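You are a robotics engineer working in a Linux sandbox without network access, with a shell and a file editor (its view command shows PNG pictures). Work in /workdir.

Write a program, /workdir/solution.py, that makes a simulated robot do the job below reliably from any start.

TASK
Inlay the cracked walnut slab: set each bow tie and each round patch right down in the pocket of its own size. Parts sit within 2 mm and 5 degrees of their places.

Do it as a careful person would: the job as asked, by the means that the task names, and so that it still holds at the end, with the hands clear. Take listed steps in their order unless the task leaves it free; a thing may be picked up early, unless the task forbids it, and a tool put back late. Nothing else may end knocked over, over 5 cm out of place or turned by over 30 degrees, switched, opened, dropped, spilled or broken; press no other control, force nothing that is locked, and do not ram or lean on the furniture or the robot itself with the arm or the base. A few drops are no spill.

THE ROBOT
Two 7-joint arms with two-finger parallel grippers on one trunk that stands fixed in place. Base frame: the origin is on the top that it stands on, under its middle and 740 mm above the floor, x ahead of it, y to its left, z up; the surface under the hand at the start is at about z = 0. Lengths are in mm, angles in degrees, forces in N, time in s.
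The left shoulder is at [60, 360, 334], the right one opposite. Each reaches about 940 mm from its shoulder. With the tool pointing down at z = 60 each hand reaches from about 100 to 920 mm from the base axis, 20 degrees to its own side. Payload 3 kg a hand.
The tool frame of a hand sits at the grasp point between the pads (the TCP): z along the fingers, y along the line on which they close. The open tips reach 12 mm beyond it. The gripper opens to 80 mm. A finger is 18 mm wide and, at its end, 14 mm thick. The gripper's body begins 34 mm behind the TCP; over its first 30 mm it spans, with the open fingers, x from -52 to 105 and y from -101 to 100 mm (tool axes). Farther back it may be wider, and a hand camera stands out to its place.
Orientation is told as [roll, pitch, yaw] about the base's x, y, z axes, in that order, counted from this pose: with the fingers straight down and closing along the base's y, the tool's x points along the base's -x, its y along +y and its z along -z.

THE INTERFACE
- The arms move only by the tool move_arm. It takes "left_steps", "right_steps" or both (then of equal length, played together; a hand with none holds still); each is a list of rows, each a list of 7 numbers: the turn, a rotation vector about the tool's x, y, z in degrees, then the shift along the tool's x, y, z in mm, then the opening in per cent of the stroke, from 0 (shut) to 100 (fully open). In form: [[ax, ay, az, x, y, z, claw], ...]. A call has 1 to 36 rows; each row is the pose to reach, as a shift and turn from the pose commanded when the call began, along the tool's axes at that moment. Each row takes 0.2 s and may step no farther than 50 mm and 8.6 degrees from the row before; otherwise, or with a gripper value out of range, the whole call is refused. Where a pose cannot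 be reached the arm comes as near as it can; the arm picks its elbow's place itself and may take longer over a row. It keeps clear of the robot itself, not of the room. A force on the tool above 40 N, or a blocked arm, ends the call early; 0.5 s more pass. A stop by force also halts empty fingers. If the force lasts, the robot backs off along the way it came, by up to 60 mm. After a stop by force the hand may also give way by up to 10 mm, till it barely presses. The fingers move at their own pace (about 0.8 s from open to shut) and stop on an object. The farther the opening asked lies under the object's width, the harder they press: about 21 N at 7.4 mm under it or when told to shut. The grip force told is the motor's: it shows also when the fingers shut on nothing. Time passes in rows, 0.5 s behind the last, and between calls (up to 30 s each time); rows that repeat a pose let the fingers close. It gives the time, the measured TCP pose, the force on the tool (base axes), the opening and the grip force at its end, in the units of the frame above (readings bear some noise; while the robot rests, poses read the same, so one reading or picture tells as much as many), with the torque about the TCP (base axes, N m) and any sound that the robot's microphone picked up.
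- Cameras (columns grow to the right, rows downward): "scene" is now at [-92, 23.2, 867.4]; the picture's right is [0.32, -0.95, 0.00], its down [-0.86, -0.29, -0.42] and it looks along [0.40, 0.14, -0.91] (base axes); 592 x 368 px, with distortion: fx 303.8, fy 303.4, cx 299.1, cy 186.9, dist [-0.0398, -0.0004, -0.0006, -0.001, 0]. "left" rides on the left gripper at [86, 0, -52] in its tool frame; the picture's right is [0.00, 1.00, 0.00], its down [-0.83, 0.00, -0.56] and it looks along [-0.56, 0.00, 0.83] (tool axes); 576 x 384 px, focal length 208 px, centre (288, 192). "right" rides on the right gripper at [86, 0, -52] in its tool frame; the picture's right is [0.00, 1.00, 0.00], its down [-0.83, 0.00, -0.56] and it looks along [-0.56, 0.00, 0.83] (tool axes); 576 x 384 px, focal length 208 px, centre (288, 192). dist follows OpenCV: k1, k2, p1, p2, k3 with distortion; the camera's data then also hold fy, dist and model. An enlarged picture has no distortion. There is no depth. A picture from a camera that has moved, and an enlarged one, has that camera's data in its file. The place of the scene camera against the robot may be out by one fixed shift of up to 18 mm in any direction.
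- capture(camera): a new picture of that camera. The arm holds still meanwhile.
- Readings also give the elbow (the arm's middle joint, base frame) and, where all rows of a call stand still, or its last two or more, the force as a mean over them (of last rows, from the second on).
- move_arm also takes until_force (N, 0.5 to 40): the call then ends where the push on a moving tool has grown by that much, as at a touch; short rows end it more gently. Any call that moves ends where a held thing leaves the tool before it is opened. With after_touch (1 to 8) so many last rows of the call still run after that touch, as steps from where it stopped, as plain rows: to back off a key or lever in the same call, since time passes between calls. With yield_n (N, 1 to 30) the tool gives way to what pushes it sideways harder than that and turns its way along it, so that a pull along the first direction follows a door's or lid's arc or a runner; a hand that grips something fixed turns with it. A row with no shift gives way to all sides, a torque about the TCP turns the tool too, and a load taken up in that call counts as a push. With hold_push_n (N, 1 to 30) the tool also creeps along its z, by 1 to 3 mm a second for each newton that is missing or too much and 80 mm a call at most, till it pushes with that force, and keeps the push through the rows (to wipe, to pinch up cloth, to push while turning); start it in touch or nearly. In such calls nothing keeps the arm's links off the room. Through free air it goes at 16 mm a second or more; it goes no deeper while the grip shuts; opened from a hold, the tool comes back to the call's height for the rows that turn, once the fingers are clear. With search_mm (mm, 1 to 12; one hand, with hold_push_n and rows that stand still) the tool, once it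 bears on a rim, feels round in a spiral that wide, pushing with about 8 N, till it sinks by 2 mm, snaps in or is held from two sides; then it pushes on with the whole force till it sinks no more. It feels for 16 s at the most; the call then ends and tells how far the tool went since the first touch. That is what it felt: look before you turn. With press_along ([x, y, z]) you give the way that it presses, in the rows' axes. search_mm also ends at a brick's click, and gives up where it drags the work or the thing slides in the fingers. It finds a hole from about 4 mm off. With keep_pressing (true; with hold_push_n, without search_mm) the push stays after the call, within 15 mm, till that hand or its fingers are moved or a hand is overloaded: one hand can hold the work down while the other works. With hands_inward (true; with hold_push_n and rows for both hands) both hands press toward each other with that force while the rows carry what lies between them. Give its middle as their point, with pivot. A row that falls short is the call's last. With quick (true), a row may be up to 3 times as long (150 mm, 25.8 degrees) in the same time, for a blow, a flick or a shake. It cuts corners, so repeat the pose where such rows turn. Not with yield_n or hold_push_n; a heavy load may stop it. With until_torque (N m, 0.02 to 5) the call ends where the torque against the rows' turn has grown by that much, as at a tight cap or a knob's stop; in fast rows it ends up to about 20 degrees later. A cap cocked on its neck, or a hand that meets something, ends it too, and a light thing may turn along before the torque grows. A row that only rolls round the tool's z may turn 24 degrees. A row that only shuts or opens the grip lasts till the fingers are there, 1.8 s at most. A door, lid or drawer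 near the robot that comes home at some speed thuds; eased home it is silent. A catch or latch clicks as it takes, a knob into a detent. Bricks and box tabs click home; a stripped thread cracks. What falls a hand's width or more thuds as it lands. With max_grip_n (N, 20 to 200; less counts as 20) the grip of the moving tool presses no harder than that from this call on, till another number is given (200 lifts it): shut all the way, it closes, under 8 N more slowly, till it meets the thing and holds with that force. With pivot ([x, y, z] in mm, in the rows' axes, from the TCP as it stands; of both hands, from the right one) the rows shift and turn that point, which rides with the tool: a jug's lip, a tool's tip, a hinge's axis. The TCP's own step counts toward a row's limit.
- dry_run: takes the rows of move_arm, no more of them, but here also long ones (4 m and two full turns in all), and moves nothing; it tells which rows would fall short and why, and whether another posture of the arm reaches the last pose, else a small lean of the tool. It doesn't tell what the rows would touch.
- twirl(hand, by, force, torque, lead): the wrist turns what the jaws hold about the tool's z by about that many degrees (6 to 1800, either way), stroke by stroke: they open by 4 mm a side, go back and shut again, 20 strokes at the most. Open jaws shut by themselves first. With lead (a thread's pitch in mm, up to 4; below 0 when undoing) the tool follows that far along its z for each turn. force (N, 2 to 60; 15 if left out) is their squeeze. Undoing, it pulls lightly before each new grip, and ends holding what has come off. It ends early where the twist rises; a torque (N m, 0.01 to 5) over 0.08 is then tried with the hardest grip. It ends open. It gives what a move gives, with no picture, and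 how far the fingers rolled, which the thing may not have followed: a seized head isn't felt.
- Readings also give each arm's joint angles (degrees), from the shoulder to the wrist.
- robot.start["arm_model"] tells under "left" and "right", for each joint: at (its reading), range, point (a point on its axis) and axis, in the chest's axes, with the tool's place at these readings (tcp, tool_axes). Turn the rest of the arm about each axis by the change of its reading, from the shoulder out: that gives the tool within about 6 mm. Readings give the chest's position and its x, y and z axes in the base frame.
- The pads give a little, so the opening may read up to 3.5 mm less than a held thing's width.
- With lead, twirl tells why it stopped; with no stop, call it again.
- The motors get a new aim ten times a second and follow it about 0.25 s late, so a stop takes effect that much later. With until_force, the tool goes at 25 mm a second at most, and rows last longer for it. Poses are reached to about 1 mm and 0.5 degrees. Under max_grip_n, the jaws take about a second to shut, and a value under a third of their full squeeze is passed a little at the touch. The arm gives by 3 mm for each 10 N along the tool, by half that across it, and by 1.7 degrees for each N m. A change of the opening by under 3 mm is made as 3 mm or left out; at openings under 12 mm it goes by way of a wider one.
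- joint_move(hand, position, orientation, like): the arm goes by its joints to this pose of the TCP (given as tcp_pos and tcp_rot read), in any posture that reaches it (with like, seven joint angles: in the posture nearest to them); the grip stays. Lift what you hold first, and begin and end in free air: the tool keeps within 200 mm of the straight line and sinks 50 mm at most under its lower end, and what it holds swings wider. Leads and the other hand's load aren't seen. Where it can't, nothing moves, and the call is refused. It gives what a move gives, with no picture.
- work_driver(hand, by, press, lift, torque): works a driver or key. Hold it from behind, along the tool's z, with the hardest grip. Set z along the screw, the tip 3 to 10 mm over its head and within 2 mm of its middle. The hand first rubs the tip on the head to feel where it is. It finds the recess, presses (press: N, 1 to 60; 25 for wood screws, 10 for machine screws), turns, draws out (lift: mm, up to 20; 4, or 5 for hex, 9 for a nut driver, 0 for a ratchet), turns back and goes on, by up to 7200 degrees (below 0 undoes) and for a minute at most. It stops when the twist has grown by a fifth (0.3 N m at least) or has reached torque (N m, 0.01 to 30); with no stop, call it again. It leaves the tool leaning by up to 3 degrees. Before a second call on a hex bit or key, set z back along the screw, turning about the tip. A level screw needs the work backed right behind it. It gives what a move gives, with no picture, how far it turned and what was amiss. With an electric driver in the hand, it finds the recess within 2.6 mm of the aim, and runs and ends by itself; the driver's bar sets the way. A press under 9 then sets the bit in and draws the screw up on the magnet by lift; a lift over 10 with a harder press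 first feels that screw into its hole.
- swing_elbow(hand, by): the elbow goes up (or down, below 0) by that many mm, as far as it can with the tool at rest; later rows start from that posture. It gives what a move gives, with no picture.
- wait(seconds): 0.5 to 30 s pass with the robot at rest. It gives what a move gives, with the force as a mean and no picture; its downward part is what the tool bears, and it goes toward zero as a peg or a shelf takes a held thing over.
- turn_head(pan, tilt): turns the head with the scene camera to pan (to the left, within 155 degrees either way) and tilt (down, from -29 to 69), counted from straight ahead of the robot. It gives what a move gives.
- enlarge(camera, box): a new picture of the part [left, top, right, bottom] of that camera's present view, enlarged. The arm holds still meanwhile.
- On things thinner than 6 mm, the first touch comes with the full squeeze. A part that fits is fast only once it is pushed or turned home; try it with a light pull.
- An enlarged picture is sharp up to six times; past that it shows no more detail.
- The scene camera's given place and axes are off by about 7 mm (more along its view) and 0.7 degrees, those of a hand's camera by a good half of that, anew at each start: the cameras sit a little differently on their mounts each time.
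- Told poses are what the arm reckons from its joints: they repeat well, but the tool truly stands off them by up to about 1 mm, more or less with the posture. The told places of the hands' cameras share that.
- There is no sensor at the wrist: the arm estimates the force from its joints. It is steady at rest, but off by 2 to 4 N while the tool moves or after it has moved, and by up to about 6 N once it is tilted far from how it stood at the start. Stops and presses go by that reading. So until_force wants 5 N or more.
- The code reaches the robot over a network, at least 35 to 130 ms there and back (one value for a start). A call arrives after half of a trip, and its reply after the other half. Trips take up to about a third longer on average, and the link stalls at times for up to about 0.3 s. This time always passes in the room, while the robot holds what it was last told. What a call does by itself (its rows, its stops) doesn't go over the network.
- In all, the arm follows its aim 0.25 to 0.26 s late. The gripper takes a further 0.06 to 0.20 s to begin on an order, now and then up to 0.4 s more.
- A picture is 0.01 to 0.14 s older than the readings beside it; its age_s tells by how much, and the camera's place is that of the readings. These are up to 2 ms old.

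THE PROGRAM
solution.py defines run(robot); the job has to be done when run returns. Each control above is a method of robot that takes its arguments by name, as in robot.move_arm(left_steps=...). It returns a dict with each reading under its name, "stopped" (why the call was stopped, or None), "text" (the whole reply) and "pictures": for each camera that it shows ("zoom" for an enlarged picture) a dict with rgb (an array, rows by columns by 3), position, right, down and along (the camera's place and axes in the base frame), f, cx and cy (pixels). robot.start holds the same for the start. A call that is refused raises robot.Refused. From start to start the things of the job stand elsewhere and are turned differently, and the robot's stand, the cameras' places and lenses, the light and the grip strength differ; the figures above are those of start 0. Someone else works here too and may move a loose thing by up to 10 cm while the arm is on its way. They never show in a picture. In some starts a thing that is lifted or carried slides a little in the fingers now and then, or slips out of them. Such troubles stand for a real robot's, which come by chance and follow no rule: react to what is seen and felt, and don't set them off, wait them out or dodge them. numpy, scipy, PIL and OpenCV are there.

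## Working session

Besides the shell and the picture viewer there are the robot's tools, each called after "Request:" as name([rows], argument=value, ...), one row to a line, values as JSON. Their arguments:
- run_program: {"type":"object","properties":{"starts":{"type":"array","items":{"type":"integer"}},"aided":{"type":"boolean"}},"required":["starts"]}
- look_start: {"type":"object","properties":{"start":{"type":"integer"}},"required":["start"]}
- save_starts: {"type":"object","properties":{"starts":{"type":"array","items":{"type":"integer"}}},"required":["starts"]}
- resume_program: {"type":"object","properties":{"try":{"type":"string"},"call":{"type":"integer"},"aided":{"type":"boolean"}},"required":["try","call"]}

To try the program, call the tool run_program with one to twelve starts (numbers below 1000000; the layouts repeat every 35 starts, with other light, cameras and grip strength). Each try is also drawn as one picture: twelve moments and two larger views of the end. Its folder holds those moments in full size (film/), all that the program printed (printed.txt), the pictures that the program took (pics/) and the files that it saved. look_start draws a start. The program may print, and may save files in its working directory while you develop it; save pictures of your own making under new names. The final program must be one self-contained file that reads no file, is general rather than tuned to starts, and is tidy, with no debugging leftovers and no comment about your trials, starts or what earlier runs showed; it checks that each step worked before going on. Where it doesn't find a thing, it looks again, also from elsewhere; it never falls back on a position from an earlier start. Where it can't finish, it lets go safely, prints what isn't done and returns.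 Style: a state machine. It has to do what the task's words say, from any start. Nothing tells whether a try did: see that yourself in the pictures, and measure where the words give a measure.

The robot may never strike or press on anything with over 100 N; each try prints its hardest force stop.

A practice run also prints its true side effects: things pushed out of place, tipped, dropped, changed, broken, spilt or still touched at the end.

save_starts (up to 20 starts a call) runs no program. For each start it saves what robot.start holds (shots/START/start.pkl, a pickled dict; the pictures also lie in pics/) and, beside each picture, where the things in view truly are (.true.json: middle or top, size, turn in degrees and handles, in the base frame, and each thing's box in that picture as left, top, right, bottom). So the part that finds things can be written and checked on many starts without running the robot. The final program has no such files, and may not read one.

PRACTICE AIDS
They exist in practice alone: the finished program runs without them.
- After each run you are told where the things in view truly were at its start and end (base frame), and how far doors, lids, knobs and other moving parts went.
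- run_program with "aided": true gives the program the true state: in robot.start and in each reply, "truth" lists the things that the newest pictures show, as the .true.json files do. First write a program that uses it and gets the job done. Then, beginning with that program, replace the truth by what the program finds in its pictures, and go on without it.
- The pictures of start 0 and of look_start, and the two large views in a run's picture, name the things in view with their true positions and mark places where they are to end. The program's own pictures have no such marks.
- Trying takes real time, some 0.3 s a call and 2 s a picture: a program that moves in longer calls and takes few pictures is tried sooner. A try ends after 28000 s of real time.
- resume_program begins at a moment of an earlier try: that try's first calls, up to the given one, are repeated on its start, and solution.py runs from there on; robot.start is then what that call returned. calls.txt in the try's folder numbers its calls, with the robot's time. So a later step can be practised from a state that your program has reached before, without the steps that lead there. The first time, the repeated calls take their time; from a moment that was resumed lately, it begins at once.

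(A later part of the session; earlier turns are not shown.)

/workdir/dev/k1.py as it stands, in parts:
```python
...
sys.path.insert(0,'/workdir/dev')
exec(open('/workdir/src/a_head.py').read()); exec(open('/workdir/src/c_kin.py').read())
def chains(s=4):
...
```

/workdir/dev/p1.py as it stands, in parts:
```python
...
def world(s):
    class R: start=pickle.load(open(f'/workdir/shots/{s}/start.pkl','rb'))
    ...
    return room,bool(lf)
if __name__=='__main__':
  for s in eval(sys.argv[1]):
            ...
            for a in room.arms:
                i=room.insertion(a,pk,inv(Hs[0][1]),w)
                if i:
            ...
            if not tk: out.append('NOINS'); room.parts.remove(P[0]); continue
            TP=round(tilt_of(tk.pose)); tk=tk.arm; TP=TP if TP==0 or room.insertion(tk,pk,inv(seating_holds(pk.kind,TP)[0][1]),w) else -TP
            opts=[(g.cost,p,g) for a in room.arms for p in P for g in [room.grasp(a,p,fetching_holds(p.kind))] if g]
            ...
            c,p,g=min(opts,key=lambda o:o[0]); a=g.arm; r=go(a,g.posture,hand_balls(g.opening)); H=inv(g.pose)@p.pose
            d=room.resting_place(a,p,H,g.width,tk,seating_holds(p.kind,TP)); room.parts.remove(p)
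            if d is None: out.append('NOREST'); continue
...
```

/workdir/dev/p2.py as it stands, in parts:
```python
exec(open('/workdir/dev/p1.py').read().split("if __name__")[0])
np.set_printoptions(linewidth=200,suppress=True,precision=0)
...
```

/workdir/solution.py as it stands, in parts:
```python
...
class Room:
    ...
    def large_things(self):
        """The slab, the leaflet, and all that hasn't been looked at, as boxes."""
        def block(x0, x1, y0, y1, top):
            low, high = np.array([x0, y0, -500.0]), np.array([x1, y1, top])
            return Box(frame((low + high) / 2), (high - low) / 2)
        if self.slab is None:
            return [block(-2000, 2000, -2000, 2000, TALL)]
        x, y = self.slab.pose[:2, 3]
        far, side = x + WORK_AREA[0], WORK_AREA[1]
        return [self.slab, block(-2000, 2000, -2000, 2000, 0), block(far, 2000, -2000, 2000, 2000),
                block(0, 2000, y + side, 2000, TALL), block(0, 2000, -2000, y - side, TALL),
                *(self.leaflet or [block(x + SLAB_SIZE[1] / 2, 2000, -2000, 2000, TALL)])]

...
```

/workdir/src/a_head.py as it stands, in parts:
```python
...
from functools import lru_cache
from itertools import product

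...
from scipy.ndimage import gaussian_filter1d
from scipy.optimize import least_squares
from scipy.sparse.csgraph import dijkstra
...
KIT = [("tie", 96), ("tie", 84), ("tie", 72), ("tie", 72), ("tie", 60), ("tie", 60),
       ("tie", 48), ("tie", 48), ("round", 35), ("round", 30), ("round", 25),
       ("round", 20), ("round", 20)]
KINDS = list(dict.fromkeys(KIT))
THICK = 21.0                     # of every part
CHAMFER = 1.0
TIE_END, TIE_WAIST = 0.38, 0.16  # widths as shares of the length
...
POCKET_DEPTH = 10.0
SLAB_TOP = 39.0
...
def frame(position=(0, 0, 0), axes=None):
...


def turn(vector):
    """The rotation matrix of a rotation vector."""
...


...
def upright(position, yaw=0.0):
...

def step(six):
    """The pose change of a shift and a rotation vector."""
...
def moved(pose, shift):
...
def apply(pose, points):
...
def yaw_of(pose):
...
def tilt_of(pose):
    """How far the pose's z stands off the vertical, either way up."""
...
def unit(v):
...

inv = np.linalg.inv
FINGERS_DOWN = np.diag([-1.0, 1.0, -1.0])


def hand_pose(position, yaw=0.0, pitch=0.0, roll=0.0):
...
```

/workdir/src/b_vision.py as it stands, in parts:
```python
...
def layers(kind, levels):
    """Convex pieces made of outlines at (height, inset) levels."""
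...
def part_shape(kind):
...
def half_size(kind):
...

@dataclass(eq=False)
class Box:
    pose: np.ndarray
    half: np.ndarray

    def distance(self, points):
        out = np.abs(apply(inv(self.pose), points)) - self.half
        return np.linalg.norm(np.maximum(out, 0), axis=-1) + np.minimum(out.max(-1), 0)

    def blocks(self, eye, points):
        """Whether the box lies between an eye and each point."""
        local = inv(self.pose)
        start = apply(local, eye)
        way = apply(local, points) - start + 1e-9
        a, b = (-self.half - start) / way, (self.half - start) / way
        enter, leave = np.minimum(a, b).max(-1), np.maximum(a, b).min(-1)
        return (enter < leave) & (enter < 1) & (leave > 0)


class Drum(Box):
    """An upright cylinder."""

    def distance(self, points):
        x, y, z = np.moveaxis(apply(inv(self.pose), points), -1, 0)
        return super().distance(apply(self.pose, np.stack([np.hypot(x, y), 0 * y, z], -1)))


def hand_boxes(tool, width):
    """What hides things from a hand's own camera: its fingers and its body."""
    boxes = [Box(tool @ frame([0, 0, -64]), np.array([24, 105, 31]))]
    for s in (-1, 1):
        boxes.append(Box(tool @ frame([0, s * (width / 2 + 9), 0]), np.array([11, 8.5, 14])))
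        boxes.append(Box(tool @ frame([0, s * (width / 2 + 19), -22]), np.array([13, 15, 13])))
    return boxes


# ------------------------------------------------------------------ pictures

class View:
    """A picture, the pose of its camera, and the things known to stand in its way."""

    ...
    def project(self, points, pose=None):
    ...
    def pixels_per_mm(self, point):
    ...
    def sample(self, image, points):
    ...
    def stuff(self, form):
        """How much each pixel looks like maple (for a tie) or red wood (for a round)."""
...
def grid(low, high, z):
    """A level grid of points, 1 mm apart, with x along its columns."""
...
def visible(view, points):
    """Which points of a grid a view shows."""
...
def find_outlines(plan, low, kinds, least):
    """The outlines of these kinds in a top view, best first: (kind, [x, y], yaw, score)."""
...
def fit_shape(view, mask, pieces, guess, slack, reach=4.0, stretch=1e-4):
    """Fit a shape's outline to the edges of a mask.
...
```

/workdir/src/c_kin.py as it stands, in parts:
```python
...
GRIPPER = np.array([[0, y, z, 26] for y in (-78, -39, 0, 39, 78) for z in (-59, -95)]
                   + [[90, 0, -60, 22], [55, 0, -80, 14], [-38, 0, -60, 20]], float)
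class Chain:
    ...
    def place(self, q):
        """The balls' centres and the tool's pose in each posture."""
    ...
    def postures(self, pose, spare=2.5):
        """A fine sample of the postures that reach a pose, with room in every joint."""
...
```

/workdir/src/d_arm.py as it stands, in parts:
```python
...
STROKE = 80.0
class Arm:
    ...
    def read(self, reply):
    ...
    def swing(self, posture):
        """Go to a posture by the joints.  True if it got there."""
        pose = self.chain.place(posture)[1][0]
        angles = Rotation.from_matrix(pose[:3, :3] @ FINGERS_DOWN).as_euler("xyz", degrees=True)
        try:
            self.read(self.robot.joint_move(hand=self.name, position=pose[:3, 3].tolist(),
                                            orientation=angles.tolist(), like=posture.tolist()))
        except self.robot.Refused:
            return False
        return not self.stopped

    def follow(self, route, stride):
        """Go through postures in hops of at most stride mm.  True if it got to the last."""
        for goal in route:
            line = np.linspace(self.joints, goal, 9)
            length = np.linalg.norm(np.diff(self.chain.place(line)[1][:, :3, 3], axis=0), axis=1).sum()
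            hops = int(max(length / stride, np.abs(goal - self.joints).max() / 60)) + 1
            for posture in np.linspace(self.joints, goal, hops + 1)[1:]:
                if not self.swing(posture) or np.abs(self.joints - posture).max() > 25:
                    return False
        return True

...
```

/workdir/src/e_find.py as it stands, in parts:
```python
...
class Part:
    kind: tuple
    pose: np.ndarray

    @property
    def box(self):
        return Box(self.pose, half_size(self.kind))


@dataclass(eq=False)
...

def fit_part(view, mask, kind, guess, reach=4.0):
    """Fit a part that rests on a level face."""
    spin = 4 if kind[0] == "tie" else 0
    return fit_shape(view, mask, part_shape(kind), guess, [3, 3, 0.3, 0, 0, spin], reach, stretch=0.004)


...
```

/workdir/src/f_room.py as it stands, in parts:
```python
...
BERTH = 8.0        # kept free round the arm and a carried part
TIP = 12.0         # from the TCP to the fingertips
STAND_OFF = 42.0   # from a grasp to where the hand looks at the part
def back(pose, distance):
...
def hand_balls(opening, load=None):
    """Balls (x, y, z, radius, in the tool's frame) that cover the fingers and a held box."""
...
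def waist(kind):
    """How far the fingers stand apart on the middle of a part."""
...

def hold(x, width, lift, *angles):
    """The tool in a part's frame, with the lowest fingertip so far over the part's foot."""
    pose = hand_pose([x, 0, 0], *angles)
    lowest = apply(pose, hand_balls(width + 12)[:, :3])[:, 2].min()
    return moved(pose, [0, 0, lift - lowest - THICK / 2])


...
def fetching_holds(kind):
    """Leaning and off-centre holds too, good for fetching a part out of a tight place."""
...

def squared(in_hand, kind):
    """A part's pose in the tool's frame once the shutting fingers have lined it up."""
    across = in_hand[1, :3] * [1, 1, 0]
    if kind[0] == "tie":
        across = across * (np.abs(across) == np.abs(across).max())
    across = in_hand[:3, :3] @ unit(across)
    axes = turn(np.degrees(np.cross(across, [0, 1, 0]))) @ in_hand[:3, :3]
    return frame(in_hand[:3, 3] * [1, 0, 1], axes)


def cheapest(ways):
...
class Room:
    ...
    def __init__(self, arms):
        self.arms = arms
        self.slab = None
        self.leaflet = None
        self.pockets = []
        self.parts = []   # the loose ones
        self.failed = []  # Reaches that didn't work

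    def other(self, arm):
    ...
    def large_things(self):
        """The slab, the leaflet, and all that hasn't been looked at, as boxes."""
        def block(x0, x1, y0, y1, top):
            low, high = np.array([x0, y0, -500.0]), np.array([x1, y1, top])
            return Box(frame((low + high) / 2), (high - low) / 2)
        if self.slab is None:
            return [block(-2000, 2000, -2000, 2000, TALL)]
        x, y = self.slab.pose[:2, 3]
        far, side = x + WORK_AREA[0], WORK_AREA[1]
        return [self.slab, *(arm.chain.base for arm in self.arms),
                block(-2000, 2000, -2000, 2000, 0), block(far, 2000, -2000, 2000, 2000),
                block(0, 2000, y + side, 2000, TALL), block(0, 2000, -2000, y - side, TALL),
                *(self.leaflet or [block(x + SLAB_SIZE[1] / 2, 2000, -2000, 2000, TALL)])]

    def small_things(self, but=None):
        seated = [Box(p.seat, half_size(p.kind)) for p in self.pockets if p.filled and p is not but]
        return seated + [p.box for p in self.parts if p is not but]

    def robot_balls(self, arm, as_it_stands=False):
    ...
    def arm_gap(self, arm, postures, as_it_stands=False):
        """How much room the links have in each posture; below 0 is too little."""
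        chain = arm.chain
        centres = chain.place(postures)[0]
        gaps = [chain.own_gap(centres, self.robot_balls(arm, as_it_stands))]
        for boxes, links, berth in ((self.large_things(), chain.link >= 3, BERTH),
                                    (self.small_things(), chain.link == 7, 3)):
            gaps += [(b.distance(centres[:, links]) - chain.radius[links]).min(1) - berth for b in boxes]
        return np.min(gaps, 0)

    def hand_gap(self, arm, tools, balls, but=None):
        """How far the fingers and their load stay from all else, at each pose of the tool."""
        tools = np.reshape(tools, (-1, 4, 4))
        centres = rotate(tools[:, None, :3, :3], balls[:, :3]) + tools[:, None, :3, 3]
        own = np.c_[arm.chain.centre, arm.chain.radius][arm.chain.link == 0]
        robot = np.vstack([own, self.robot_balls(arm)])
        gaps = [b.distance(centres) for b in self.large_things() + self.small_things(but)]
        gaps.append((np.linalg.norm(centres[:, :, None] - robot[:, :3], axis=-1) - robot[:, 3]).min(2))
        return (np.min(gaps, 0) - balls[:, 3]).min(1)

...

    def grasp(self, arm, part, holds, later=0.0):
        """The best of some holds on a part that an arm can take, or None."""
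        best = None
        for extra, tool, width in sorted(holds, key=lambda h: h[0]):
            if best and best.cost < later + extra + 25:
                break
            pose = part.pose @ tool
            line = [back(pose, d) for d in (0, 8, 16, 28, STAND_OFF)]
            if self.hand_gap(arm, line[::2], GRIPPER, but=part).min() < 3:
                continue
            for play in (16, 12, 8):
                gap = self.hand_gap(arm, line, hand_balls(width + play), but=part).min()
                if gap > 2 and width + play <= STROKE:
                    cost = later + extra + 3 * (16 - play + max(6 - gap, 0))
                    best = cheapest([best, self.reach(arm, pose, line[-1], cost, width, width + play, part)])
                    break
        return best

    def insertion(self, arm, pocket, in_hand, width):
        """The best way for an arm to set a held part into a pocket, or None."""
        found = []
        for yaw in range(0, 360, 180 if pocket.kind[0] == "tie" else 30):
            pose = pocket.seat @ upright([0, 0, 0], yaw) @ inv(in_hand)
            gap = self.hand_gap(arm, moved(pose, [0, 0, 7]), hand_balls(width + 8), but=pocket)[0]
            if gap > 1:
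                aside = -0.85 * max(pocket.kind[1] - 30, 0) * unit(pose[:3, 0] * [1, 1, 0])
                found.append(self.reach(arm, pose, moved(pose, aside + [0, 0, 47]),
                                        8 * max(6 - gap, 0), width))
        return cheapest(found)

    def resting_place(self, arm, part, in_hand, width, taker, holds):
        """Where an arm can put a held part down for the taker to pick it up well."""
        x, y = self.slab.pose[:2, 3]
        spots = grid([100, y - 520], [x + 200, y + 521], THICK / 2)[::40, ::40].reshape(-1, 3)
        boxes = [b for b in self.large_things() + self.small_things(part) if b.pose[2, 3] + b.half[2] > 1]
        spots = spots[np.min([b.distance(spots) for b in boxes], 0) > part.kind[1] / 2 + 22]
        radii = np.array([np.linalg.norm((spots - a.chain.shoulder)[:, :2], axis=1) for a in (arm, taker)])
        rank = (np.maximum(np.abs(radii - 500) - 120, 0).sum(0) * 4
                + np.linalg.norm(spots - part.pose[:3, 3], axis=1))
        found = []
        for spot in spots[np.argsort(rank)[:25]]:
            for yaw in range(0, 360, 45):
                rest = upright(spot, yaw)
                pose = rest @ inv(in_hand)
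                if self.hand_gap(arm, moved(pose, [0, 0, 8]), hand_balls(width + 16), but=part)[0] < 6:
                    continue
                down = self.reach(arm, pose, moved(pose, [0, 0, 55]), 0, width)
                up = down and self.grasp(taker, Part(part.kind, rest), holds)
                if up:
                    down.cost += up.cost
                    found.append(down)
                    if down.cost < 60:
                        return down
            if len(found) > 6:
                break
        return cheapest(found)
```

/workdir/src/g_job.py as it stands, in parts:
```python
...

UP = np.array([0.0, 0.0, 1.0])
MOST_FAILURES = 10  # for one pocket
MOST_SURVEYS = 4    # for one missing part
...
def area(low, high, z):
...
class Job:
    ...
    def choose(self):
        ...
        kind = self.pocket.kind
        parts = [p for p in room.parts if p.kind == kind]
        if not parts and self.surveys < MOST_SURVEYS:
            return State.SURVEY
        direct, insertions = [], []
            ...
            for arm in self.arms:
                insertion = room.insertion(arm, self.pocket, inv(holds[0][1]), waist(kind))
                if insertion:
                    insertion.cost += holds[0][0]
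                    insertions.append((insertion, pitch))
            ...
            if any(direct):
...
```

```bash
cd /workdir; python3 - <<'E'
def sub(f,a,b,n=1):
    s=open(f).read(); assert a in s,(f,a); open(f,'w').write(s.replace(a,b,n))
sub('src/f_room.py','''        return [self.slab, *(arm.chain.base for arm in self.arms),
                block(-2000, 2000, -2000, 2000, 0), block(far, 2000, -2000, 2000, 2000),
''','''        return [self.slab, block(-2000, 2000, -2000, 2000, 0), block(far, 2000, -2000, 2000, 2000),
''')
sub('src/f_room.py','''        for boxes, links, berth in ((self.large_things(), chain.link >= 3, BERTH),
''','''        for boxes, links, berth in ((self.bases, chain.link >= 5, 0),
                                    (self.large_things(), chain.link >= 3, BERTH),
''')
sub('src/f_room.py','''        gaps = [b.distance(centres) for b in self.large_things() + self.small_things(but)]''','''        gaps = [b.distance(centres) for b in self.bases + self.large_things() + self.small_things(but)]''')
sub('src/f_room.py','''        self.slab = None
''','''        self.bases = [arm.chain.base for arm in arms]
        self.slab = None
''')
sub('src/f_room.py','''self.large_things() + self.small_things(part) if b.pose''','''self.bases + self.large_things() + self.small_things(part) if b.pose''')
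E
cat > dev/p3.py <<'E'
exec(open('/workdir/dev/p1.py').read().split("if __name__")[0])
np.set_printoptions(suppress=True,linewidth=170)
for s,size in eval(sys.argv[1]):
    room,_=world(s)
    part=min((p for p in room.parts if p.kind[1]==size),key=lambda p:min(np.linalg.norm(p.pose[:2,3]-a.chain.shoulder[:2]) for a in room.arms))
    room.parts=[p for p in room.parts if KINDS.index(p.kind)>KINDS.index(part.kind) or p is part]
    for pk in room.pockets: pk.filled=KINDS.index(pk.kind)<=KINDS.index(part.kind)
    out=[]
    for extra,tool,width in fetching_holds(part.kind):
        pose=part.pose@tool
        for a in room.arms:
            g1=room.hand_gap(a,pose,GRIPPER,but=part)[0]; g2=room.hand_gap(a,pose,hand_balls(width+8),but=part)[0]
            if min(g1,g2)<-12: continue
            q=a.chain.postures(pose)
            if not len(q): continue
            g3=room.arm_gap(a,q).max()
            out.append((round(min(g1,g2,g3)),a.name,round(width),round(tilt_of(pose)),round(yaw_of(tool)),round(tool[0,3]),round(g1),round(g2),round(g3)))
    print(s,part.pose[:2,3],'fetch',[bool(room.grasp(a,part,fetching_holds(part.kind))) for a in room.arms]); [print('   ',o) for o in sorted(out)[::-1][:5]]
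E
python3 dev/p3.py "[(7,60),(8,60),(21,84),(25,60),(26,84),(29,60)]"
```

```text
7 [ 175. -274.] fetch [False, False]
    (-5, 'right', 60, 22, 90, 0, 1, 6, -5)
    (-5, 'right', 60, 22, 90, 0, 1, 6, -5)
    (-5, 'left', 60, 22, 90, 0, 1, 6, -5)
    (-5, 'left', 60, 22, 90, 0, 1, 6, -5)
    (-9, 'right', 60, 17, 90, 0, -1, 5, -9)
8 [ 190. -357.] fetch [False, False]
    (-9, 'right', 60, 22, 90, 0, -9, 6, -9)
    (-11, 'right', 60, 17, 90, 0, -11, 5, -11)
    (-11, 'left', 60, 17, 90, 0, -11, 5, -11)
    (-12, 'left', 60, 22, 90, 0, -9, 6, -12)
    (-13, 'right', 23, 47, 180, 27, -5, -3, -13)
21 [164. 267.] fetch [True, True]
    (5, 'right', 32, 46, 180, 39, 7, 5, 7)
    (5, 'left', 32, 46, 180, 39, 7, 5, 7)
    (0, 'right', 32, 30, 180, 39, 7, 5, 0)
    (0, 'left', 32, 30, 180, 39, 7, 5, 0)
    (-2, 'right', 32, 47, 180, 39, -2, 5, -2)
25 [ 172. -284.] fetch [False, False]
    (0, 'right', 23, 46, 0, -27, 2, 5, 0)
    (0, 'left', 23, 46, 0, -27, 2, 5, 0)
    (-2, 'right', 23, 30, 0, -27, 1, 5, -2)
    (-2, 'left', 23, 30, 0, -27, 1, 5, -2)
    (-3, 'right', 23, 30, 180, -27, 1, 5, -3)
26 [204. 388.] fetch [True, False]
    (5, 'left', 32, 47, 0, -39, 10, 5, 7)
    (5, 'left', 32, 46, 0, -39, 11, 5, 8)
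    (5, 'left', 32, 45, 0, -39, 10, 5, 7)
    (5, 'left', 32, 34, 0, -39, 18, 5, 17)
    (5, 'left', 32, 31, 0, -39, 10, 5, 10)
29 [ 117. -492.] fetch [False, False]
    (3, 'right', 60, 31, -90, 0, 11, 5, 3)
    (2, 'right', 60, 22, -90, 0, 2, 6, 2)
    (1, 'right', 60, 17, -90, 0, 1, 5, 1)
    (1, 'right', 60, 15, -90, 0, 1, 5, 1)
    (0, 'right', 60, 22, -90, 0, 0, 6, 0)
```

```bash
cd /workdir; python3 - <<'E'
def sub(f,a,b,n=1):
    s=open(f).read(); assert a in s,(f,a); open(f,'w').write(s.replace(a,b,n))
s=open('src/f_room.py').read()
i=s.index('def hold(x'); j=s.index('def squared(')
s=s[:i]+'''@dataclass(eq=False)
class Hold:
    """A way to grip a part."""
    cost: float
    tool: np.ndarray  # in the part's frame
    width: float      # of the part between the fingers


def hold(cost, width, aside, lift, yaw, pitch=0, roll=0):
    """A hold aside of a part's middle, with the lowest fingertip so far over the part's foot."""
    tool = hand_pose(turn([0, 0, yaw]) @ [aside, 0, 0], yaw, pitch, roll)
    lowest = apply(tool, hand_balls(width + 12)[:, :3])[:, 2].min()
    return Hold(cost, moved(tool, [0, 0, lift - lowest - THICK / 2]), width)


@lru_cache(None)
def seating_holds(kind, pitch=0):
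    """The holds in which a part can be seated."""
    return [hold(6 * abs(pitch), waist(kind), 0, POCKET_DEPTH + (0.5 if pitch else 1.5), yaw, pitch)
            for yaw in range(0, 360, 30 if kind[0] == "round" else 180)]


@lru_cache(None)
def fetching_holds(kind):
    """Leaning and off-centre holds too, good for fetching a part out of a tight place."""
    form, size = kind
    if form == "round":
        grips = [(5 * abs(aside), size, aside, yaw) for aside in (0, -5, 5) for yaw in range(0, 360, 30)]
    else:
        end = TIE_END * size
        grips = [(0, waist(kind), 0, yaw) for yaw in (0, 180)]
        grips += [(30 + 50 * abs(share), size, share * end, yaw) for share in (0, -0.5, 0.5)
                  for yaw in (90, 270) if size <= STROKE - 8]
        grips += [(70 + 4 * out, end, way * (size / 2 + out), yaw)
                  for out, way, yaw in product((-3, 3), (-1, 1), (0, 180))]
    leans = product((0, -8, 8, -15, 15, -22, 22, -30, 30, -45, 45, -55, 55), (0, -9, 9, -16, 16), (5, 10))
    return sorted((hold(cost + abs(pitch) + 5 * abs(roll) + 4 * lift, width, aside, lift, yaw, pitch, roll)
                   for (cost, width, aside, yaw), (pitch, roll, lift) in product(grips, leans)
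                   if lift + width * np.sin(np.radians(abs(roll))) < THICK - 4), key=lambda h: h.cost)


'''+s[j:]
i=s.index('    def grasp('); j=s.index('    def insertion(')
s=s[:i]+'''    def grasp(self, arm, part, holds, later=0.0):
        """The best of some holds on a part that an arm can take, or None."""
        poses = part.pose @ np.array([h.tool for h in holds])
        room_for_body = np.min([self.hand_gap(arm, back(poses, d), GRIPPER, but=part)
                                for d in (0, 16, STAND_OFF)], 0) > 0
        best = None
        for option, pose in compress(zip(holds, poses), room_for_body):
            if best and best.cost < later + option.cost + 25:
                break
            line = [back(pose, d) for d in (0, 8, 16, 28, STAND_OFF)]
            for play in (16, 12, 8):
                opening = option.width + play
                gap = self.hand_gap(arm, line, hand_balls(opening), but=part).min()
                if gap > 2 and opening <= STROKE:
                    cost = later + option.cost + 3 * (16 - play + max(6 - gap, 0))
                    way = self.reach(arm, pose, line[-1], cost, option.width, opening, part)
                    best = cheapest([best, way])
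                    break
        return best

'''+s[j:]
open('src/f_room.py','w').write(s)
sub('src/a_head.py','import product','import compress, product')
sub('src/f_room.py','''                                    (self.large_things(), chain.link >= 3, BERTH),
                                    (self.small_things(), chain.link == 7, 3)):
            gaps += [(b.distance(centres[:, links]) - chain.radius[links]).min(1) - berth for b in boxes]''','''                                    (self.large_things(), chain.link >= 3, BERTH - 4 * (chain.link == 7)),
                                    (self.small_things(), chain.link == 7, 3)):
            reach = (chain.radius + berth)[links]
            gaps += [(b.distance(centres[:, links]) - reach).min(1) for b in boxes]''')
sub('src/g_job.py','inv(holds[0][1])','inv(holds[0].tool)'); sub('src/g_job.py','holds[0][0]','holds[0].cost')
sub('dev/p1.py','Hs[0][1]','Hs[0].tool'); sub('dev/p1.py','TP)[0][1]','TP)[0].tool')
sub('dev/p3.py','for extra,tool,width in fetching_holds(part.kind):','for h in fetching_holds(part.kind):\n        tool,width=h.tool,h.width')
E
time python3 dev/p3.py "[(7,60),(8,60),(21,84),(25,60),(26,84),(29,60)]"
```

```text
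7 [ 175. -274.] fetch [True, True]
    (4, 'right', 60, 12, 90, 0, 4, 5, 4)
    (4, 'right', 60, 12, 90, 0, 4, 5, 4)
    (4, 'right', 60, 8, 90, 0, 4, 10, 4)
    (4, 'left', 60, 12, 90, 0, 4, 5, 4)
    (4, 'left', 60, 12, 90, 0, 4, 5, 4)
8 [ 190. -357.] fetch [False, False]
    (-1, 'right', 23, 57, 180, 33, 3, 2, -1)
    (-1, 'right', 23, 47, 180, 33, 0, 2, -1)
    (-2, 'right', 23, 57, 180, 33, 2, 2, -2)
    (-2, 'right', 23, 55, -180, 33, -2, 4, -2)
    (-2, 'right', 23, 55, -180, 33, -2, 4, -2)
21 [164. 267.] fetch [True, True]
    (10, 'right', 32, 46, 180, 45, 12, 10, 12)
    (10, 'left', 32, 46, 180, 45, 12, 10, 12)
    (9, 'right', 32, 30, 180, 45, 12, 10, 9)
    (9, 'left', 32, 30, 180, 45, 12, 10, 9)
    (7, 'right', 32, 46, 180, 39, 7, 10, 7)
25 [ 172. -284.] fetch [True, True]
    (7, 'right', 23, 46, 0, -33, 7, 10, 7)
    (7, 'left', 23, 46, 0, -33, 7, 10, 7)
    (6, 'right', 23, 30, 180, -33, 7, 10, 6)
    (6, 'left', 23, 30, 180, -33, 7, 10, 6)
    (5, 'right', 23, 30, 0, -33, 5, 10, 5)
26 [204. 388.] fetch [True, False]
    (10, 'left', 32, 46, 0, -39, 16, 10, 13)
    (10, 'left', 32, 46, 0, -45, 15, 10, 12)
    (10, 'left', 32, 45, 0, -39, 10, 10, 10)
    (10, 'left', 32, 45, 0, -45, 16, 10, 16)
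    (10, 'left', 32, 31, 180, -39, 10, 10, 10)
29 [ 117. -492.] fetch [False, True]
    (10, 'right', 60, 22, -90, 0, 20, 10, 19)
    (10, 'right', 60, 15, -90, 0, 12, 10, 12)
    (9, 'right', 60, 22, -90, 0, 9, 10, 9)
    (6, 'right', 60, 30, -90, 0, 9, 10, 6)
    (5, 'right', 60, 46, 90, 0, 8, 5, 5)
real	0m38.758s
user	0m38.395s
sys	0m0.480s
```

```bash
cd /workdir; cat > dev/p4.py <<'E'
exec(open('/workdir/dev/p1.py').read().split("if __name__")[0])
np.set_printoptions(suppress=True,linewidth=170)
s,size=eval(sys.argv[1])
room,_=world(s)
part=min((p for p in room.parts if p.kind[1]==size),key=lambda p:min(np.linalg.norm(p.pose[:2,3]-a.chain.shoulder[:2]) for a in room.arms))
room.parts=[p for p in room.parts if KINDS.index(p.kind)>KINDS.index(part.kind) or p is part]
for pk in room.pockets: pk.filled=KINDS.index(pk.kind)<=KINDS.index(part.kind)
rng=np.random.default_rng(0); a=room.arms[0]
for mis in (0,20,35):
  H=[];X=[]
  for i in range(20000):
    end=TIE_END*size; k=rng.integers(2)
    pitch,roll,lift=rng.uniform(-65,65),rng.uniform(-22,22),rng.uniform(3,13); m=rng.uniform(-mis,mis)
    if k==0: w,aside,yaw=size,rng.uniform(-.5,.5)*end,rng.choice([90,270]); m=0
    else: w,aside,yaw=end,rng.choice([-1,1])*(size/2+rng.uniform(-6,5)),rng.choice([0,180])
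    if lift+w*np.sin(np.radians(abs(roll)))>THICK-4: continue
    h=hold(0,w,aside,lift,yaw,pitch,roll); c=h.tool[:3,3]*[1,1,0]; 
    H.append(frame(c)@upright([0,0,0],m)@frame(-c)@h.tool); X.append([w,aside,yaw,pitch,roll,lift,m])
  P=part.pose@np.array(H); X=np.array(X)
  g=room.hand_gap(a,P,GRIPPER,but=part); idx=np.argsort(-g)[:200]
  out=[]
  for i in idx:
    g2=room.hand_gap(a,P[i],hand_balls(X[i,0]+8),but=part)[0]
    for b in room.arms:
        q=b.chain.postures(P[i])
        if len(q): g3=room.arm_gap(b,q).max(); out.append((round(min(g[i],g2,g3),1),b.name,X[i].round().tolist(),round(g[i]),round(g2),round(g3)))
  print(mis); [print('  ',o) for o in sorted(out)[::-1][:6]]
E
python3 dev/p4.py "(8,60)"
```

```text
0
   (np.float64(3.7), 'right', [23.0, 35.0, 0.0, 54.0, -14.0, 11.0, 0.0], 6, 4, 4)
   (np.float64(2.9), 'right', [23.0, 35.0, 0.0, 55.0, -11.0, 10.0, 0.0], 3, 5, 3)
   (np.float64(1.9), 'right', [23.0, 34.0, 0.0, 59.0, -13.0, 11.0, 0.0], 6, 4, 2)
   (np.float64(0.4), 'right', [23.0, 34.0, 0.0, 50.0, -12.0, 4.0, 0.0], 0, 4, 0)
   (np.float64(0.4), 'right', [23.0, 31.0, 0.0, 60.0, -11.0, 12.0, 0.0], 2, 3, 0)
   (np.float64(-0.2), 'right', [23.0, 34.0, 0.0, 52.0, -15.0, 4.0, 0.0], 4, 4, 0)
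20
   (np.float64(3.4), 'right', [23.0, 35.0, 0.0, 51.0, -7.0, 10.0, 6.0], 3, 4, 3)
   (np.float64(2.6), 'right', [23.0, 33.0, 0.0, 54.0, 2.0, 10.0, 14.0], 3, 3, 3)
   (np.float64(2.5), 'right', [23.0, 34.0, 0.0, 54.0, 3.0, 6.0, 14.0], 2, 4, 2)
   (np.float64(2.2), 'right', [23.0, 31.0, 0.0, 58.0, -13.0, 10.0, -1.0], 2, 2, 2)
   (np.float64(1.1), 'right', [23.0, 33.0, 0.0, 47.0, 1.0, 9.0, 16.0], 4, 1, 3)
   (np.float64(0.3), 'right', [23.0, 34.0, 0.0, 56.0, -12.0, 5.0, 3.0], 4, 3, 0)
35
   (np.float64(3.1), 'right', [23.0, -34.0, 180.0, -34.0, -16.0, 11.0, 35.0], 8, 3, 4)
   (np.float64(2.7), 'right', [23.0, 34.0, 0.0, 55.0, 10.0, 11.0, 25.0], 5, 3, 5)
   (np.float64(2.1), 'right', [23.0, -33.0, 180.0, -31.0, -16.0, 4.0, 33.0], 4, 2, 4)
   (np.float64(1.9), 'right', [23.0, -33.0, 180.0, -32.0, -15.0, 9.0, 30.0], 2, 3, 2)
   (np.float64(0.9), 'right', [23.0, 32.0, 0.0, 56.0, 11.0, 12.0, 29.0], 6, 1, 6)
   (np.float64(0.8), 'right', [23.0, 31.0, 0.0, 56.0, 13.0, 8.0, 27.0], 4, 1, 3)
```

Request:
look_start(start=8)

```text
time_s: 0.0
left_tcp_pos: [483.9, -29.3, 288.6]
left_tcp_rot: [0.0, 0.0, -0.1]
left_contact_force: [0.0, 0.0, 0.0]
left_ft_torque: [0.0, 0.0, 0.0]
left_width: 80.0
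left_gripper_force: 0.0
left_joint angles: [37.8, 7.2, 4.9, 116.1, -0.7, 56.8, 43.0]
left_elbow: [150.9, 280.0, 637.3]
right_tcp_pos: [404.2, -448.9, 255.6]
right_tcp_rot: [0.0, 0.0, 0.1]
right_contact_force: [0.0, 0.0, 0.0]
right_ft_torque: [0.0, 0.0, 0.0]
right_width: 80.0
right_gripper_force: 0.1
right_joint angles: [-17.5, -28.3, 3.2, 159.1, 1.9, 49.1, -16.0]
right_elbow: [-12.2, -332.0, 651.0]
chest position: [0.2, 0.1, 334.0]
chest axes: [[1.0, 0.0, 0.0], [0.0, 1.0, 0.0], [0.0, 0.0, 1.0]]
head pan, tilt: [-19.0, 64.3]
pictures: runs/016_start8/pics/000_scene.png, runs/016_start8/pics/000_right.png, runs/016_start8/pics/000_left.png
```

View /workdir/runs/016_start8/pics/000_right.png

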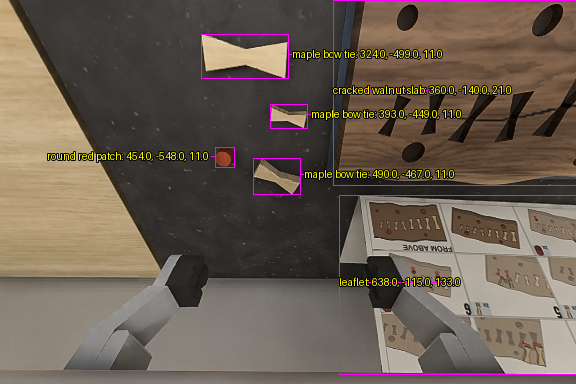

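```bash
cd /workdir; tail -1 runs/015_start4/log.txt; ls -la --time-style=full-iso runs/013_start4 | head -12; python3 - <<'E'
def sub(f,a,b,n=1):
    s=open(f).read(); assert a in s,(f,a); open(f,'w').write(s.replace(a,b,n))
s=open('src/f_room.py').read()
i=s.index('@lru_cache(None)\ndef fetching_holds'); j=s.index('def squared(')
s=s[:i]+'''@lru_cache(None)
def fetching_holds(kind):
    """Leaning and off-centre holds too, good for fetching a part out of a tight place."""
    form, size = kind
    if form == "round":  # (cost, width, where the pads bear, yaw)
        grips = [(0, size, 0, yaw) for yaw in range(0, 360, 30)]
    else:
        end = TIE_END * size
        grips = [(0, waist(kind), 0, yaw) for yaw in (0, 180)]
        grips += [(30 + 10 * abs(way), size, way * (end / 2 - 4), yaw)
                  for way, yaw in product((0, -1, 1), (90, 270)) if size <= STROKE - 8]
        grips += [(60, end, way * size / 2, yaw) for way, yaw in product((-1, 1), (0, 180))]
    pitches, rolls = (0, -8, 8, -15, 15, -22, 22, -30, 30, -45, 45, -55, 55), (0, -7, 7, -13, 13)
    holds = []
    for (cost, width, spot, yaw), pitch, roll, lift in product(grips, pitches, rolls, (5, 10)):
        centred = hold(cost + abs(pitch) + 6 * abs(roll) + 6 * lift, width, spot, lift, yaw, pitch, roll)
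        along = turn([0, 0, yaw])[:, 0]
        edges = apply(upright([0, 0, 0], yaw), [[spot, y, THICK / 2 - 3] for y in (-width / 2, width / 2)])
        for aside in (0,) if width == waist(kind) and form == "tie" else (0, -5, 5):
            tool = moved(centred.tool, aside * along)
            on_pad = (edges - tool[:3, 3]) @ tool[:3, :3]
            if np.abs(on_pad[:, 0]).max() < 7 and on_pad[:, 2].max() < TIP - 1:
                holds.append(Hold(centred.cost + 5 * abs(aside), tool, width))
    return sorted(holds, key=lambda h: h.cost)


'''+s[j:]
open('src/f_room.py','w').write(s)
E
time python3 dev/p3.py "[(7,60),(8,60),(21,84),(25,60),(26,84),(29,60)]"
```

```text
149 192 1929
total 60792
drwxr-xr-x  4 agent agent     4096 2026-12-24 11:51:07.806323086 +0000 .
drwxr-xr-x 28 agent agent     4096 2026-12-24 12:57:02.678467633 +0000 ..
-rw-r--r--  1 agent agent    16170 1970-01-01 00:00:00.000000000 +0000 calls.txt
drwxr-xr-x  2 agent agent     4096 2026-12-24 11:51:07.742323083 +0000 film
-rw-r--r--  1 agent agent  1500947 1970-01-01 00:00:00.000000000 +0000 film.png
-rw-r--r--  1 agent agent   118377 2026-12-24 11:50:31.934321775 +0000 log.txt
drwxr-xr-x  2 agent agent    12288 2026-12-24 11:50:27.787211879 +0000 pics
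-rw-r--r--  1 agent agent 60441240 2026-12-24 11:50:31.954321775 +0000 pics.pkl
-rw-r--r--  1 agent agent        0 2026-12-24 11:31:08.605844441 +0000 printed.txt
-rw-r--r--  1 agent agent    71214 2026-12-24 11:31:08.078315483 +0000 solution.py
-rw-r--r--  1 agent agent    64149 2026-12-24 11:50:31.960312090 +0000 state.pkl
7 [ 175. -274.] fetch [True, True]
    (5, 'right', 60, 11, 90, 0, 5, 5, 5)
    (5, 'right', 60, 11, 90, 0, 5, 5, 5)
    (5, 'right', 60, 8, 90, 0, 5, 10, 5)
    (5, 'left', 60, 11, 90, 0, 5, 5, 5)
    (5, 'left', 60, 11, 90, 0, 5, 5, 5)
8 [ 190. -357.] fetch [False, True]
    (2, 'right', 23, 56, 180, 35, 5, 5, 2)
    (-1, 'right', 23, 56, 180, 30, 1, 1, -1)
    (-2, 'right', 23, 46, -180, 35, -2, 5, -2)
    (-3, 'right', 23, 55, -180, 35, -3, 5, -3)
    (-3, 'right', 23, 55, -180, 35, -3, 5, -3)
21 [164. 267.] fetch [True, True]
    (10, 'right', 32, 45, 180, 42, 12, 10, 12)
    (10, 'left', 32, 45, 180, 42, 12, 10, 12)
    (9, 'right', 32, 30, 180, 47, 13, 10, 9)
    (9, 'right', 32, 30, 180, 42, 9, 10, 9)
    (9, 'left', 32, 30, 180, 47, 13, 10, 9)
25 [ 172. -284.] fetch [True, True]
    (7, 'right', 23, 45, 0, -30, 7, 10, 7)
    (7, 'left', 23, 45, 0, -30, 7, 10, 7)
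    (6, 'right', 23, 30, 180, -35, 9, 10, 6)
    (6, 'right', 23, 30, 0, -35, 6, 10, 6)
    (6, 'left', 23, 30, 180, -35, 9, 10, 6)
26 [204. 388.] fetch [True, False]
    (10, 'left', 32, 45, 0, -42, 16, 10, 13)
    (10, 'left', 32, 45, 0, -42, 13, 10, 13)
    (10, 'left', 32, 45, 0, -47, 18, 10, 16)
    (7, 'left', 32, 30, 0, -47, 7, 10, 7)
    (6, 'left', 32, 30, 180, -47, 7, 10, 6)
29 [ 117. -492.] fetch [False, True]
    (10, 'right', 60, 22, -90, 0, 21, 10, 19)
    (10, 'right', 60, 22, -90, 0, 16, 10, 17)
    (10, 'right', 60, 22, -90, 0, 14, 10, 14)
    (10, 'right', 60, 15, -90, 0, 13, 10, 13)
    (9, 'right', 60, 22, -90, 0, 9, 10, 9)
real	0m50.732s
user	0m50.080s
sys	0m0.648s
```

```bash
cd /workdir
cp -r src tmp/src_v1
python3 - <<'E'
def sub(f,a,b,n=1):
    s=open(f).read(); assert a in s,(f,a); open(f,'w').write(s.replace(a,b,n))
# ---------------- finding
sub('src/e_find.py','''    kind: tuple
    pose: np.ndarray

    @property
    def box(self):
        return Box(self.pose, half_size(self.kind))
''','''    kind: tuple
    pose: np.ndarray
    examined: bool = False  # its pose comes from several views, and need not be level

    @property
    def box(self):
        return Box(self.pose, half_size(self.kind))
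''')
s=open('src/e_find.py').read()
i=s.index('def fit_part(')
s=s[:i]+'''def fit_part(view, part, reach=4.0):
    """Fit a part that lies still."""
    spin = 4 if part.kind[0] == "tie" else 0
    slack = [1.5, 1.5, 1.5, 2, 2, spin / 2] if part.examined else [3, 3, 0.3, 0, 0, spin]
    return fit_shape(view, view.stuff(part.kind[0]), part_shape(part.kind), part.pose, slack, reach,
                     stretch=0.004)


def find_parts(view, low, high, slab):
    """The parts that lie flat on the bench in an area."""
    foot, top = grid(low, high, 3), grid(low, high, THICK - 3)
    shown = visible(view, top) & (slab.distance(top) > -12)
    parts = []
    for form in FORMS:
        mask, kinds = view.stuff(form), [k for k in KINDS if k[0] == form]
        plan = np.minimum(view.sample(mask, foot), view.sample(mask, top)) * shown
        for kind, place, yaw, _ in find_outlines(plan, low, kinds, 0.5):
            guess = upright([*place, THICK / 2], yaw)
            fits = {k: fit_part(view, Part(k, guess)) for k in kinds if abs(k[1] - kind[1]) <= 12}
            kind, fit = max(fits.items(), key=lambda item: item[1].agree)
            if fit.seen > 0.6 and fit.agree > 0.6:
                parts.append(Part(kind, fit.pose))
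    return parts


def covered(view, parts, margin):
    """The pixels that show one of these parts, grown by a margin in mm."""
    image = np.zeros(view.light.shape, np.uint8)
    for part in parts:
        if view.pixels_per_mm(part.pose[:3, 3]) < view.f / 60:
            for piece in layers(part.kind, [(z * (THICK / 2 + margin), -margin) for z in (-1, 1)]):
                uv = view.project(apply(part.pose, piece))
                cv2.fillConvexPoly(image, cv2.convexHull(np.int32(np.round(uv))), 1)
    return image


def find_strays(view, low, high, slab, known):
    """Where an area shows the wood of a part that is none of the known ones: (form, place)."""
    points = grid(low, high, THICK / 2)
    points[..., 2] += SLAB_TOP * (slab.distance(points) < 0)
    free = visible(view, points) & (view.sample(covered(view, known, 4), points) == 0)
    strays = []
    for form in FORMS:
        plan = np.uint8((view.sample(view.stuff(form), points) > 0.6) & free)
        plan = cv2.morphologyEx(plan, cv2.MORPH_OPEN, np.ones((7, 7)))
        _, _, boxes, middles = cv2.connectedComponentsWithStats(plan)
        strays += [(form, points[int(y), int(x)]) for (*_, size), (x, y) in zip(boxes[1:], middles[1:])
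                   if 170 < size < 8000]
    return strays


def settled(part):
    """The same part, with the axes that its symmetry leaves free pointing upward."""
    axes = part.pose[:3, :3]
    if part.kind[0] == "round" and tilt_of(part.pose) > 3:
        axes = axes @ turn([0, 0, np.degrees(np.arctan2(axes[2, 1], axes[2, 0]))])
    flips = [np.diag(f) for f in ((1, 1, 1), (1, -1, -1), (-1, 1, -1), (-1, -1, 1))]
    axes = max((axes @ flip for flip in flips), key=lambda a: a[2, 2] + np.abs(a[2]) @ a[2] * 4)
    return Part(part.kind, frame(part.pose[:3, 3], axes), part.examined)


def find_any_pose(views, kinds, place, slab, known):
    """The part near a place, however it lies, whose outline best matches several views; or None."""
    masks = [view.stuff(kinds[0][0]) * (1 - covered(view, known, 1.5)) for view in views]
    low = place[:2] - 80

    def plans(z):
        points = grid(low, low + 160, z)
        return points, [view.sample(mask, points) > 0.5 for view, mask in zip(views, masks)]
    height = max(range(8, 90, 3), key=lambda z: np.min(plans(z)[1], 0).sum())
    points, seen = plans(height)
    core = np.min(seen, 0)
    if core.sum() < 60:
        return None
    middle = points[core].mean(0)
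    shown = [visible(view, points) & (view.sample(covered(view, known, 1.5), points) == 0)
             for view in views]
    floor = SLAB_TOP * (slab.distance(middle * [1, 1, 0] + 20 * UP) < -18)

    def mismatch(kind, pose):
        pieces = [apply(pose, piece) for piece in layers_coarse(kind)]
        both = either = 0
        for view, plan, care in zip(views, seen, shown):
            eye, drawn = view.pose[:3, 3], np.zeros(plan.shape, np.uint8)
            for piece in pieces:
                rays = np.maximum(piece, [-np.inf, -np.inf, floor]) - eye
                flat = eye[:2] + rays[:, :2] * (height - eye[2]) / rays[:, 2:] - low
                cv2.fillConvexPoly(drawn, cv2.convexHull(np.int32(flat * 16)), 1, shift=4)
            both += np.count_nonzero(drawn & plan & care)
            either += np.count_nonzero((drawn | plan) & care)
        sunk = max(floor - POCKET_DEPTH * (floor > 0) - min(p[:, 2].min() for p in pieces), 0)
        return 1 - both / max(either, 1) + 0.01 * sunk

    def polish(kind, pose):
        result = minimize(lambda x: mismatch(kind, pose @ step(x)), np.zeros(6), method="Nelder-Mead",
                          options={"initial_simplex": np.vstack([np.zeros(6), np.diag([4, 4, 4, 12, 12, 12])]),
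                                   "xatol": 0.3, "fatol": 0.002})
        return result.fun, kind, pose @ step(result.x)
    turns = product(range(0, 180, 15), (-60, -30, 0, 30, 60, 90), range(0, 180, 30))
    poses = [frame(middle, Rotation.from_euler("ZYX", t, degrees=True).as_matrix()) for t in turns]
    found = [polish(kind, pose) for kind in kinds
             for pose in sorted(poses, key=lambda p: mismatch(kind, p))[:6]]
    misfit, kind, pose = polish(*min(found, key=lambda f: f[0])[1:])
    return settled(Part(kind, pose, examined=True)) if misfit < 0.4 else None


'''
open('src/e_find.py','w').write(s)
sub('src/b_vision.py','''@lru_cache(None)
def pocket_shape''','''@lru_cache(None)
def layers_coarse(kind):
    """A part's shape with fewer corners, drawn in by the half pixel that drawing it adds."""
    pieces = layers(kind, [(z * (THICK / 2 - 0.5), 0.5) for z in (-1, 1)])
    return [piece[::3 if kind[0] == "round" else 1] for piece in pieces]


@lru_cache(None)
def pocket_shape''')
sub('src/a_head.py','import least_squares','import least_squares, minimize')
sub('src/a_head.py','KINDS = list(dict.fromkeys(KIT))\n','KINDS = list(dict.fromkeys(KIT))\nFORMS = ("tie", "round")\n')
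sub('src/a_head.py','inv = np.linalg.inv\n','inv = np.linalg.inv\nUP = np.array([0.0, 0.0, 1.0])\n')
sub('src/g_job.py','UP = np.array([0.0, 0.0, 1.0])\n','')
# ---------------- arm
sub('src/d_arm.py','''        """Go through postures in hops of at most stride mm.  True if it got to the last."""''','''        """Go through postures in hops of at most stride mm.  Gives the hop that failed, if any."""''')
sub('src/d_arm.py','''                    return False
        return True

    def look''','''                    return posture
        return None

    def look''')
sub('src/d_arm.py','''        except self.robot.Refused:
            return False''','''        except self.robot.Refused:
            self.stopped = None
            return False''')
# ---------------- room
sub('src/f_room.py','''    width: float      # of the part between the fingers

''','''    width: float      # of the part between the fingers
    up: tuple = (0, 0, 1)  # the part's axis that is to point up when it is set down

''')
sub('src/f_room.py','def squared(','''def turning_holds(part):
    """Holds that lean between a tipped part's upper side and the side that is to be up next."""
    (form, size), half = part.kind, half_size(part.kind)
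    now = np.abs(part.pose[2, :2]).argmax()
    # A tie on its side that is too long to span is first stood on its end.
    then = 0 if now == 1 and size > STROKE - 8 else 2
    holds = []
    for way, facing, lean in product((-1, 1), (-1, 1), (45, 35, 55)):
        up, goal = np.eye(3)[now], way * np.eye(3)[then]
        spot = (up * max(half[now] - 3 if form == "tie" else 3, 18.5 - half[now])
                + goal * max(half[then] - 6, 18.5 - half[then]))
        y = facing * np.cross(up, goal)
        z = -up * np.cos(np.radians(lean)) - goal * np.sin(np.radians(lean))
        holds.append(Hold(abs(lean - 45), frame(spot, np.c_[np.cross(y, z), y, z]),
                          2 * half @ np.abs(y), tuple(goal)))
    return sorted(holds, key=lambda h: h.cost)


def is_tipped(part):
    return tilt_of(part.pose) > 50


def squared(''')
sub('src/f_room.py','''    across = in_hand[1, :3] * [1, 1, 0]
    if kind[0] == "tie":
        across = across * (np.abs(across) == np.abs(across).max())
''','''    across = in_hand[1, :3]
    across = across * (np.abs(across) == np.abs(across).max() if kind[0] == "tie" else [1, 1, 0])
''')
sub('src/f_room.py','''    width: float  # of the part between the fingers
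    opening: float = STROKE
    part: Part = None
''','''    hold: Hold = None
    opening: float = STROKE
    part: Part = None
''')
sub('src/f_room.py','''        self.failed = []  # Reaches that didn't work
''','''        self.strays = []  # (form, place) of what may be a part, but not one lying flat on the bench
        self.failed = []  # Reaches that didn't work
        self.barred = []  # (arm, posture) that the robot wouldn't go to
''')
sub('src/f_room.py','''    def small_things(self, but=None):
        seated = [Box(p.seat, half_size(p.kind)) for p in self.pockets if p.filled and p is not but]
        return seated + [p.box for p in self.parts if p is not but]
''','''    def seated(self):
        return [Part(p.kind, p.seat) for p in self.pockets if p.filled]

    def small_things(self, but=None):
        return ([p.box for p in self.seated() + self.parts if p is not but]
                + [Box(frame(place), np.full(3, 35)) for _, place in self.strays])
''')
sub('src/f_room.py','''            gaps += [(b.distance(centres[:, links]) - reach).min(1) for b in boxes]
''','''            gaps += [(b.distance(centres[:, links]) - reach).min(1) for b in boxes]
        gaps += [3 * (np.abs(np.atleast_2d(postures) - q).max(1) - 7) for a, q in self.barred if a is arm]
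''')
sub('src/f_room.py','''                    way = self.reach(arm, pose, line[-1], cost, option.width, opening, part)
''','''                    load = hand_balls(option.width, Box(inv(option.tool), part.box.half))
                    cost += 100 * (self.hand_gap(arm, line[1:], load, but=part).min() < 0)
                    way = self.reach(arm, pose, line[-1], cost, option, opening, part)
''')
s=open('src/f_room.py').read()
i=s.index('    def insertion(')
s=s[:i]+'''    def insertion(self, arm, pocket, in_hand, width):
        """The best way for an arm to set a held part into a pocket, or None."""
        found = []
        for yaw in range(0, 360, 180 if pocket.kind[0] == "tie" else 30):
            pose = pocket.seat @ upright([0, 0, 0], yaw) @ inv(in_hand)
            gap = self.hand_gap(arm, moved(pose, 7 * UP), hand_balls(width + 8))[0]
            if gap > 1:
                aside = -0.85 * max(pocket.kind[1] - 30, 0) * unit(pose[:3, 0] * [1, 1, 0])
                found.append(self.reach(arm, pose, moved(pose, aside + 47 * UP), 8 * max(6 - gap, 0)))
        return cheapest(found)

    def resting_place(self, arm, part, in_hand, grip, taker, holds):
        """Where an arm can put a held part down for the taker to pick it up in one of some holds."""
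        x, y = self.slab.pose[:2, 3]
        spots = grid([100, y - 520], [x + 200, y + 521], part.box.half @ np.abs(grip.up))
        spots = spots[::40, ::40].reshape(-1, 3)
        boxes = [b for b in self.bases + self.large_things() + self.small_things(part)
                 if b.pose[2, 3] + b.half[2] > 1]
        spots = spots[np.min([b.distance(spots * [1, 1, 0]) for b in boxes], 0) > part.kind[1] / 2 + 22]
        radii = np.array([np.linalg.norm((spots - a.chain.shoulder)[:, :2], axis=1) for a in (arm, taker)])
        rank = (np.maximum(np.abs(radii - 500) - 120, 0).sum(0) * 4
                + np.linalg.norm(spots - part.pose[:3, 3], axis=1))
        righted = Rotation.align_vectors([UP], [grip.up])[0].as_matrix()
        found = []
        for spot in spots[np.argsort(rank)[:25]]:
            for yaw in range(0, 360, 45):
                rest = frame(spot, turn([0, 0, yaw]) @ righted)
                pose, laid = rest @ inv(in_hand), settled(Part(part.kind, rest))
                if self.hand_gap(arm, moved(pose, 8 * UP), hand_balls(grip.width + 16), but=part)[0] < 6:
                    continue
                down = self.reach(arm, pose, moved(pose, 55 * UP), 0)
                up = down and self.grasp(taker, laid, turning_holds(laid) if is_tipped(laid) else holds)
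                if up:
                    down.cost += up.cost
                    found.append(down)
                    if down.cost < 60:
                        return down
            if len(found) > 6:
                break
        return cheapest(found)


'''
open('src/f_room.py','w').write(s)
sub('dev/p1.py',"H,g.width,tk","H,g.hold,tk"); 
s=open('dev/p1.py').read().replace('g.width','g.hold.width'); open('dev/p1.py','w').write(s)
E
python3 -c "
import scipy; print(scipy.__version__)
from scipy.spatial.transform import Rotation as R
for u in [(0,0,1),(0,0,-1),(1,0,0),(-1,0,0)]: print(R.align_vectors([[0,0,1.]],[u])[0].as_matrix().round(2)@u)"
```

```text
1.16.1
[0. 0. 1.]
[0. 0. 1.]
[0. 0. 1.]
[0. 0. 1.]
```

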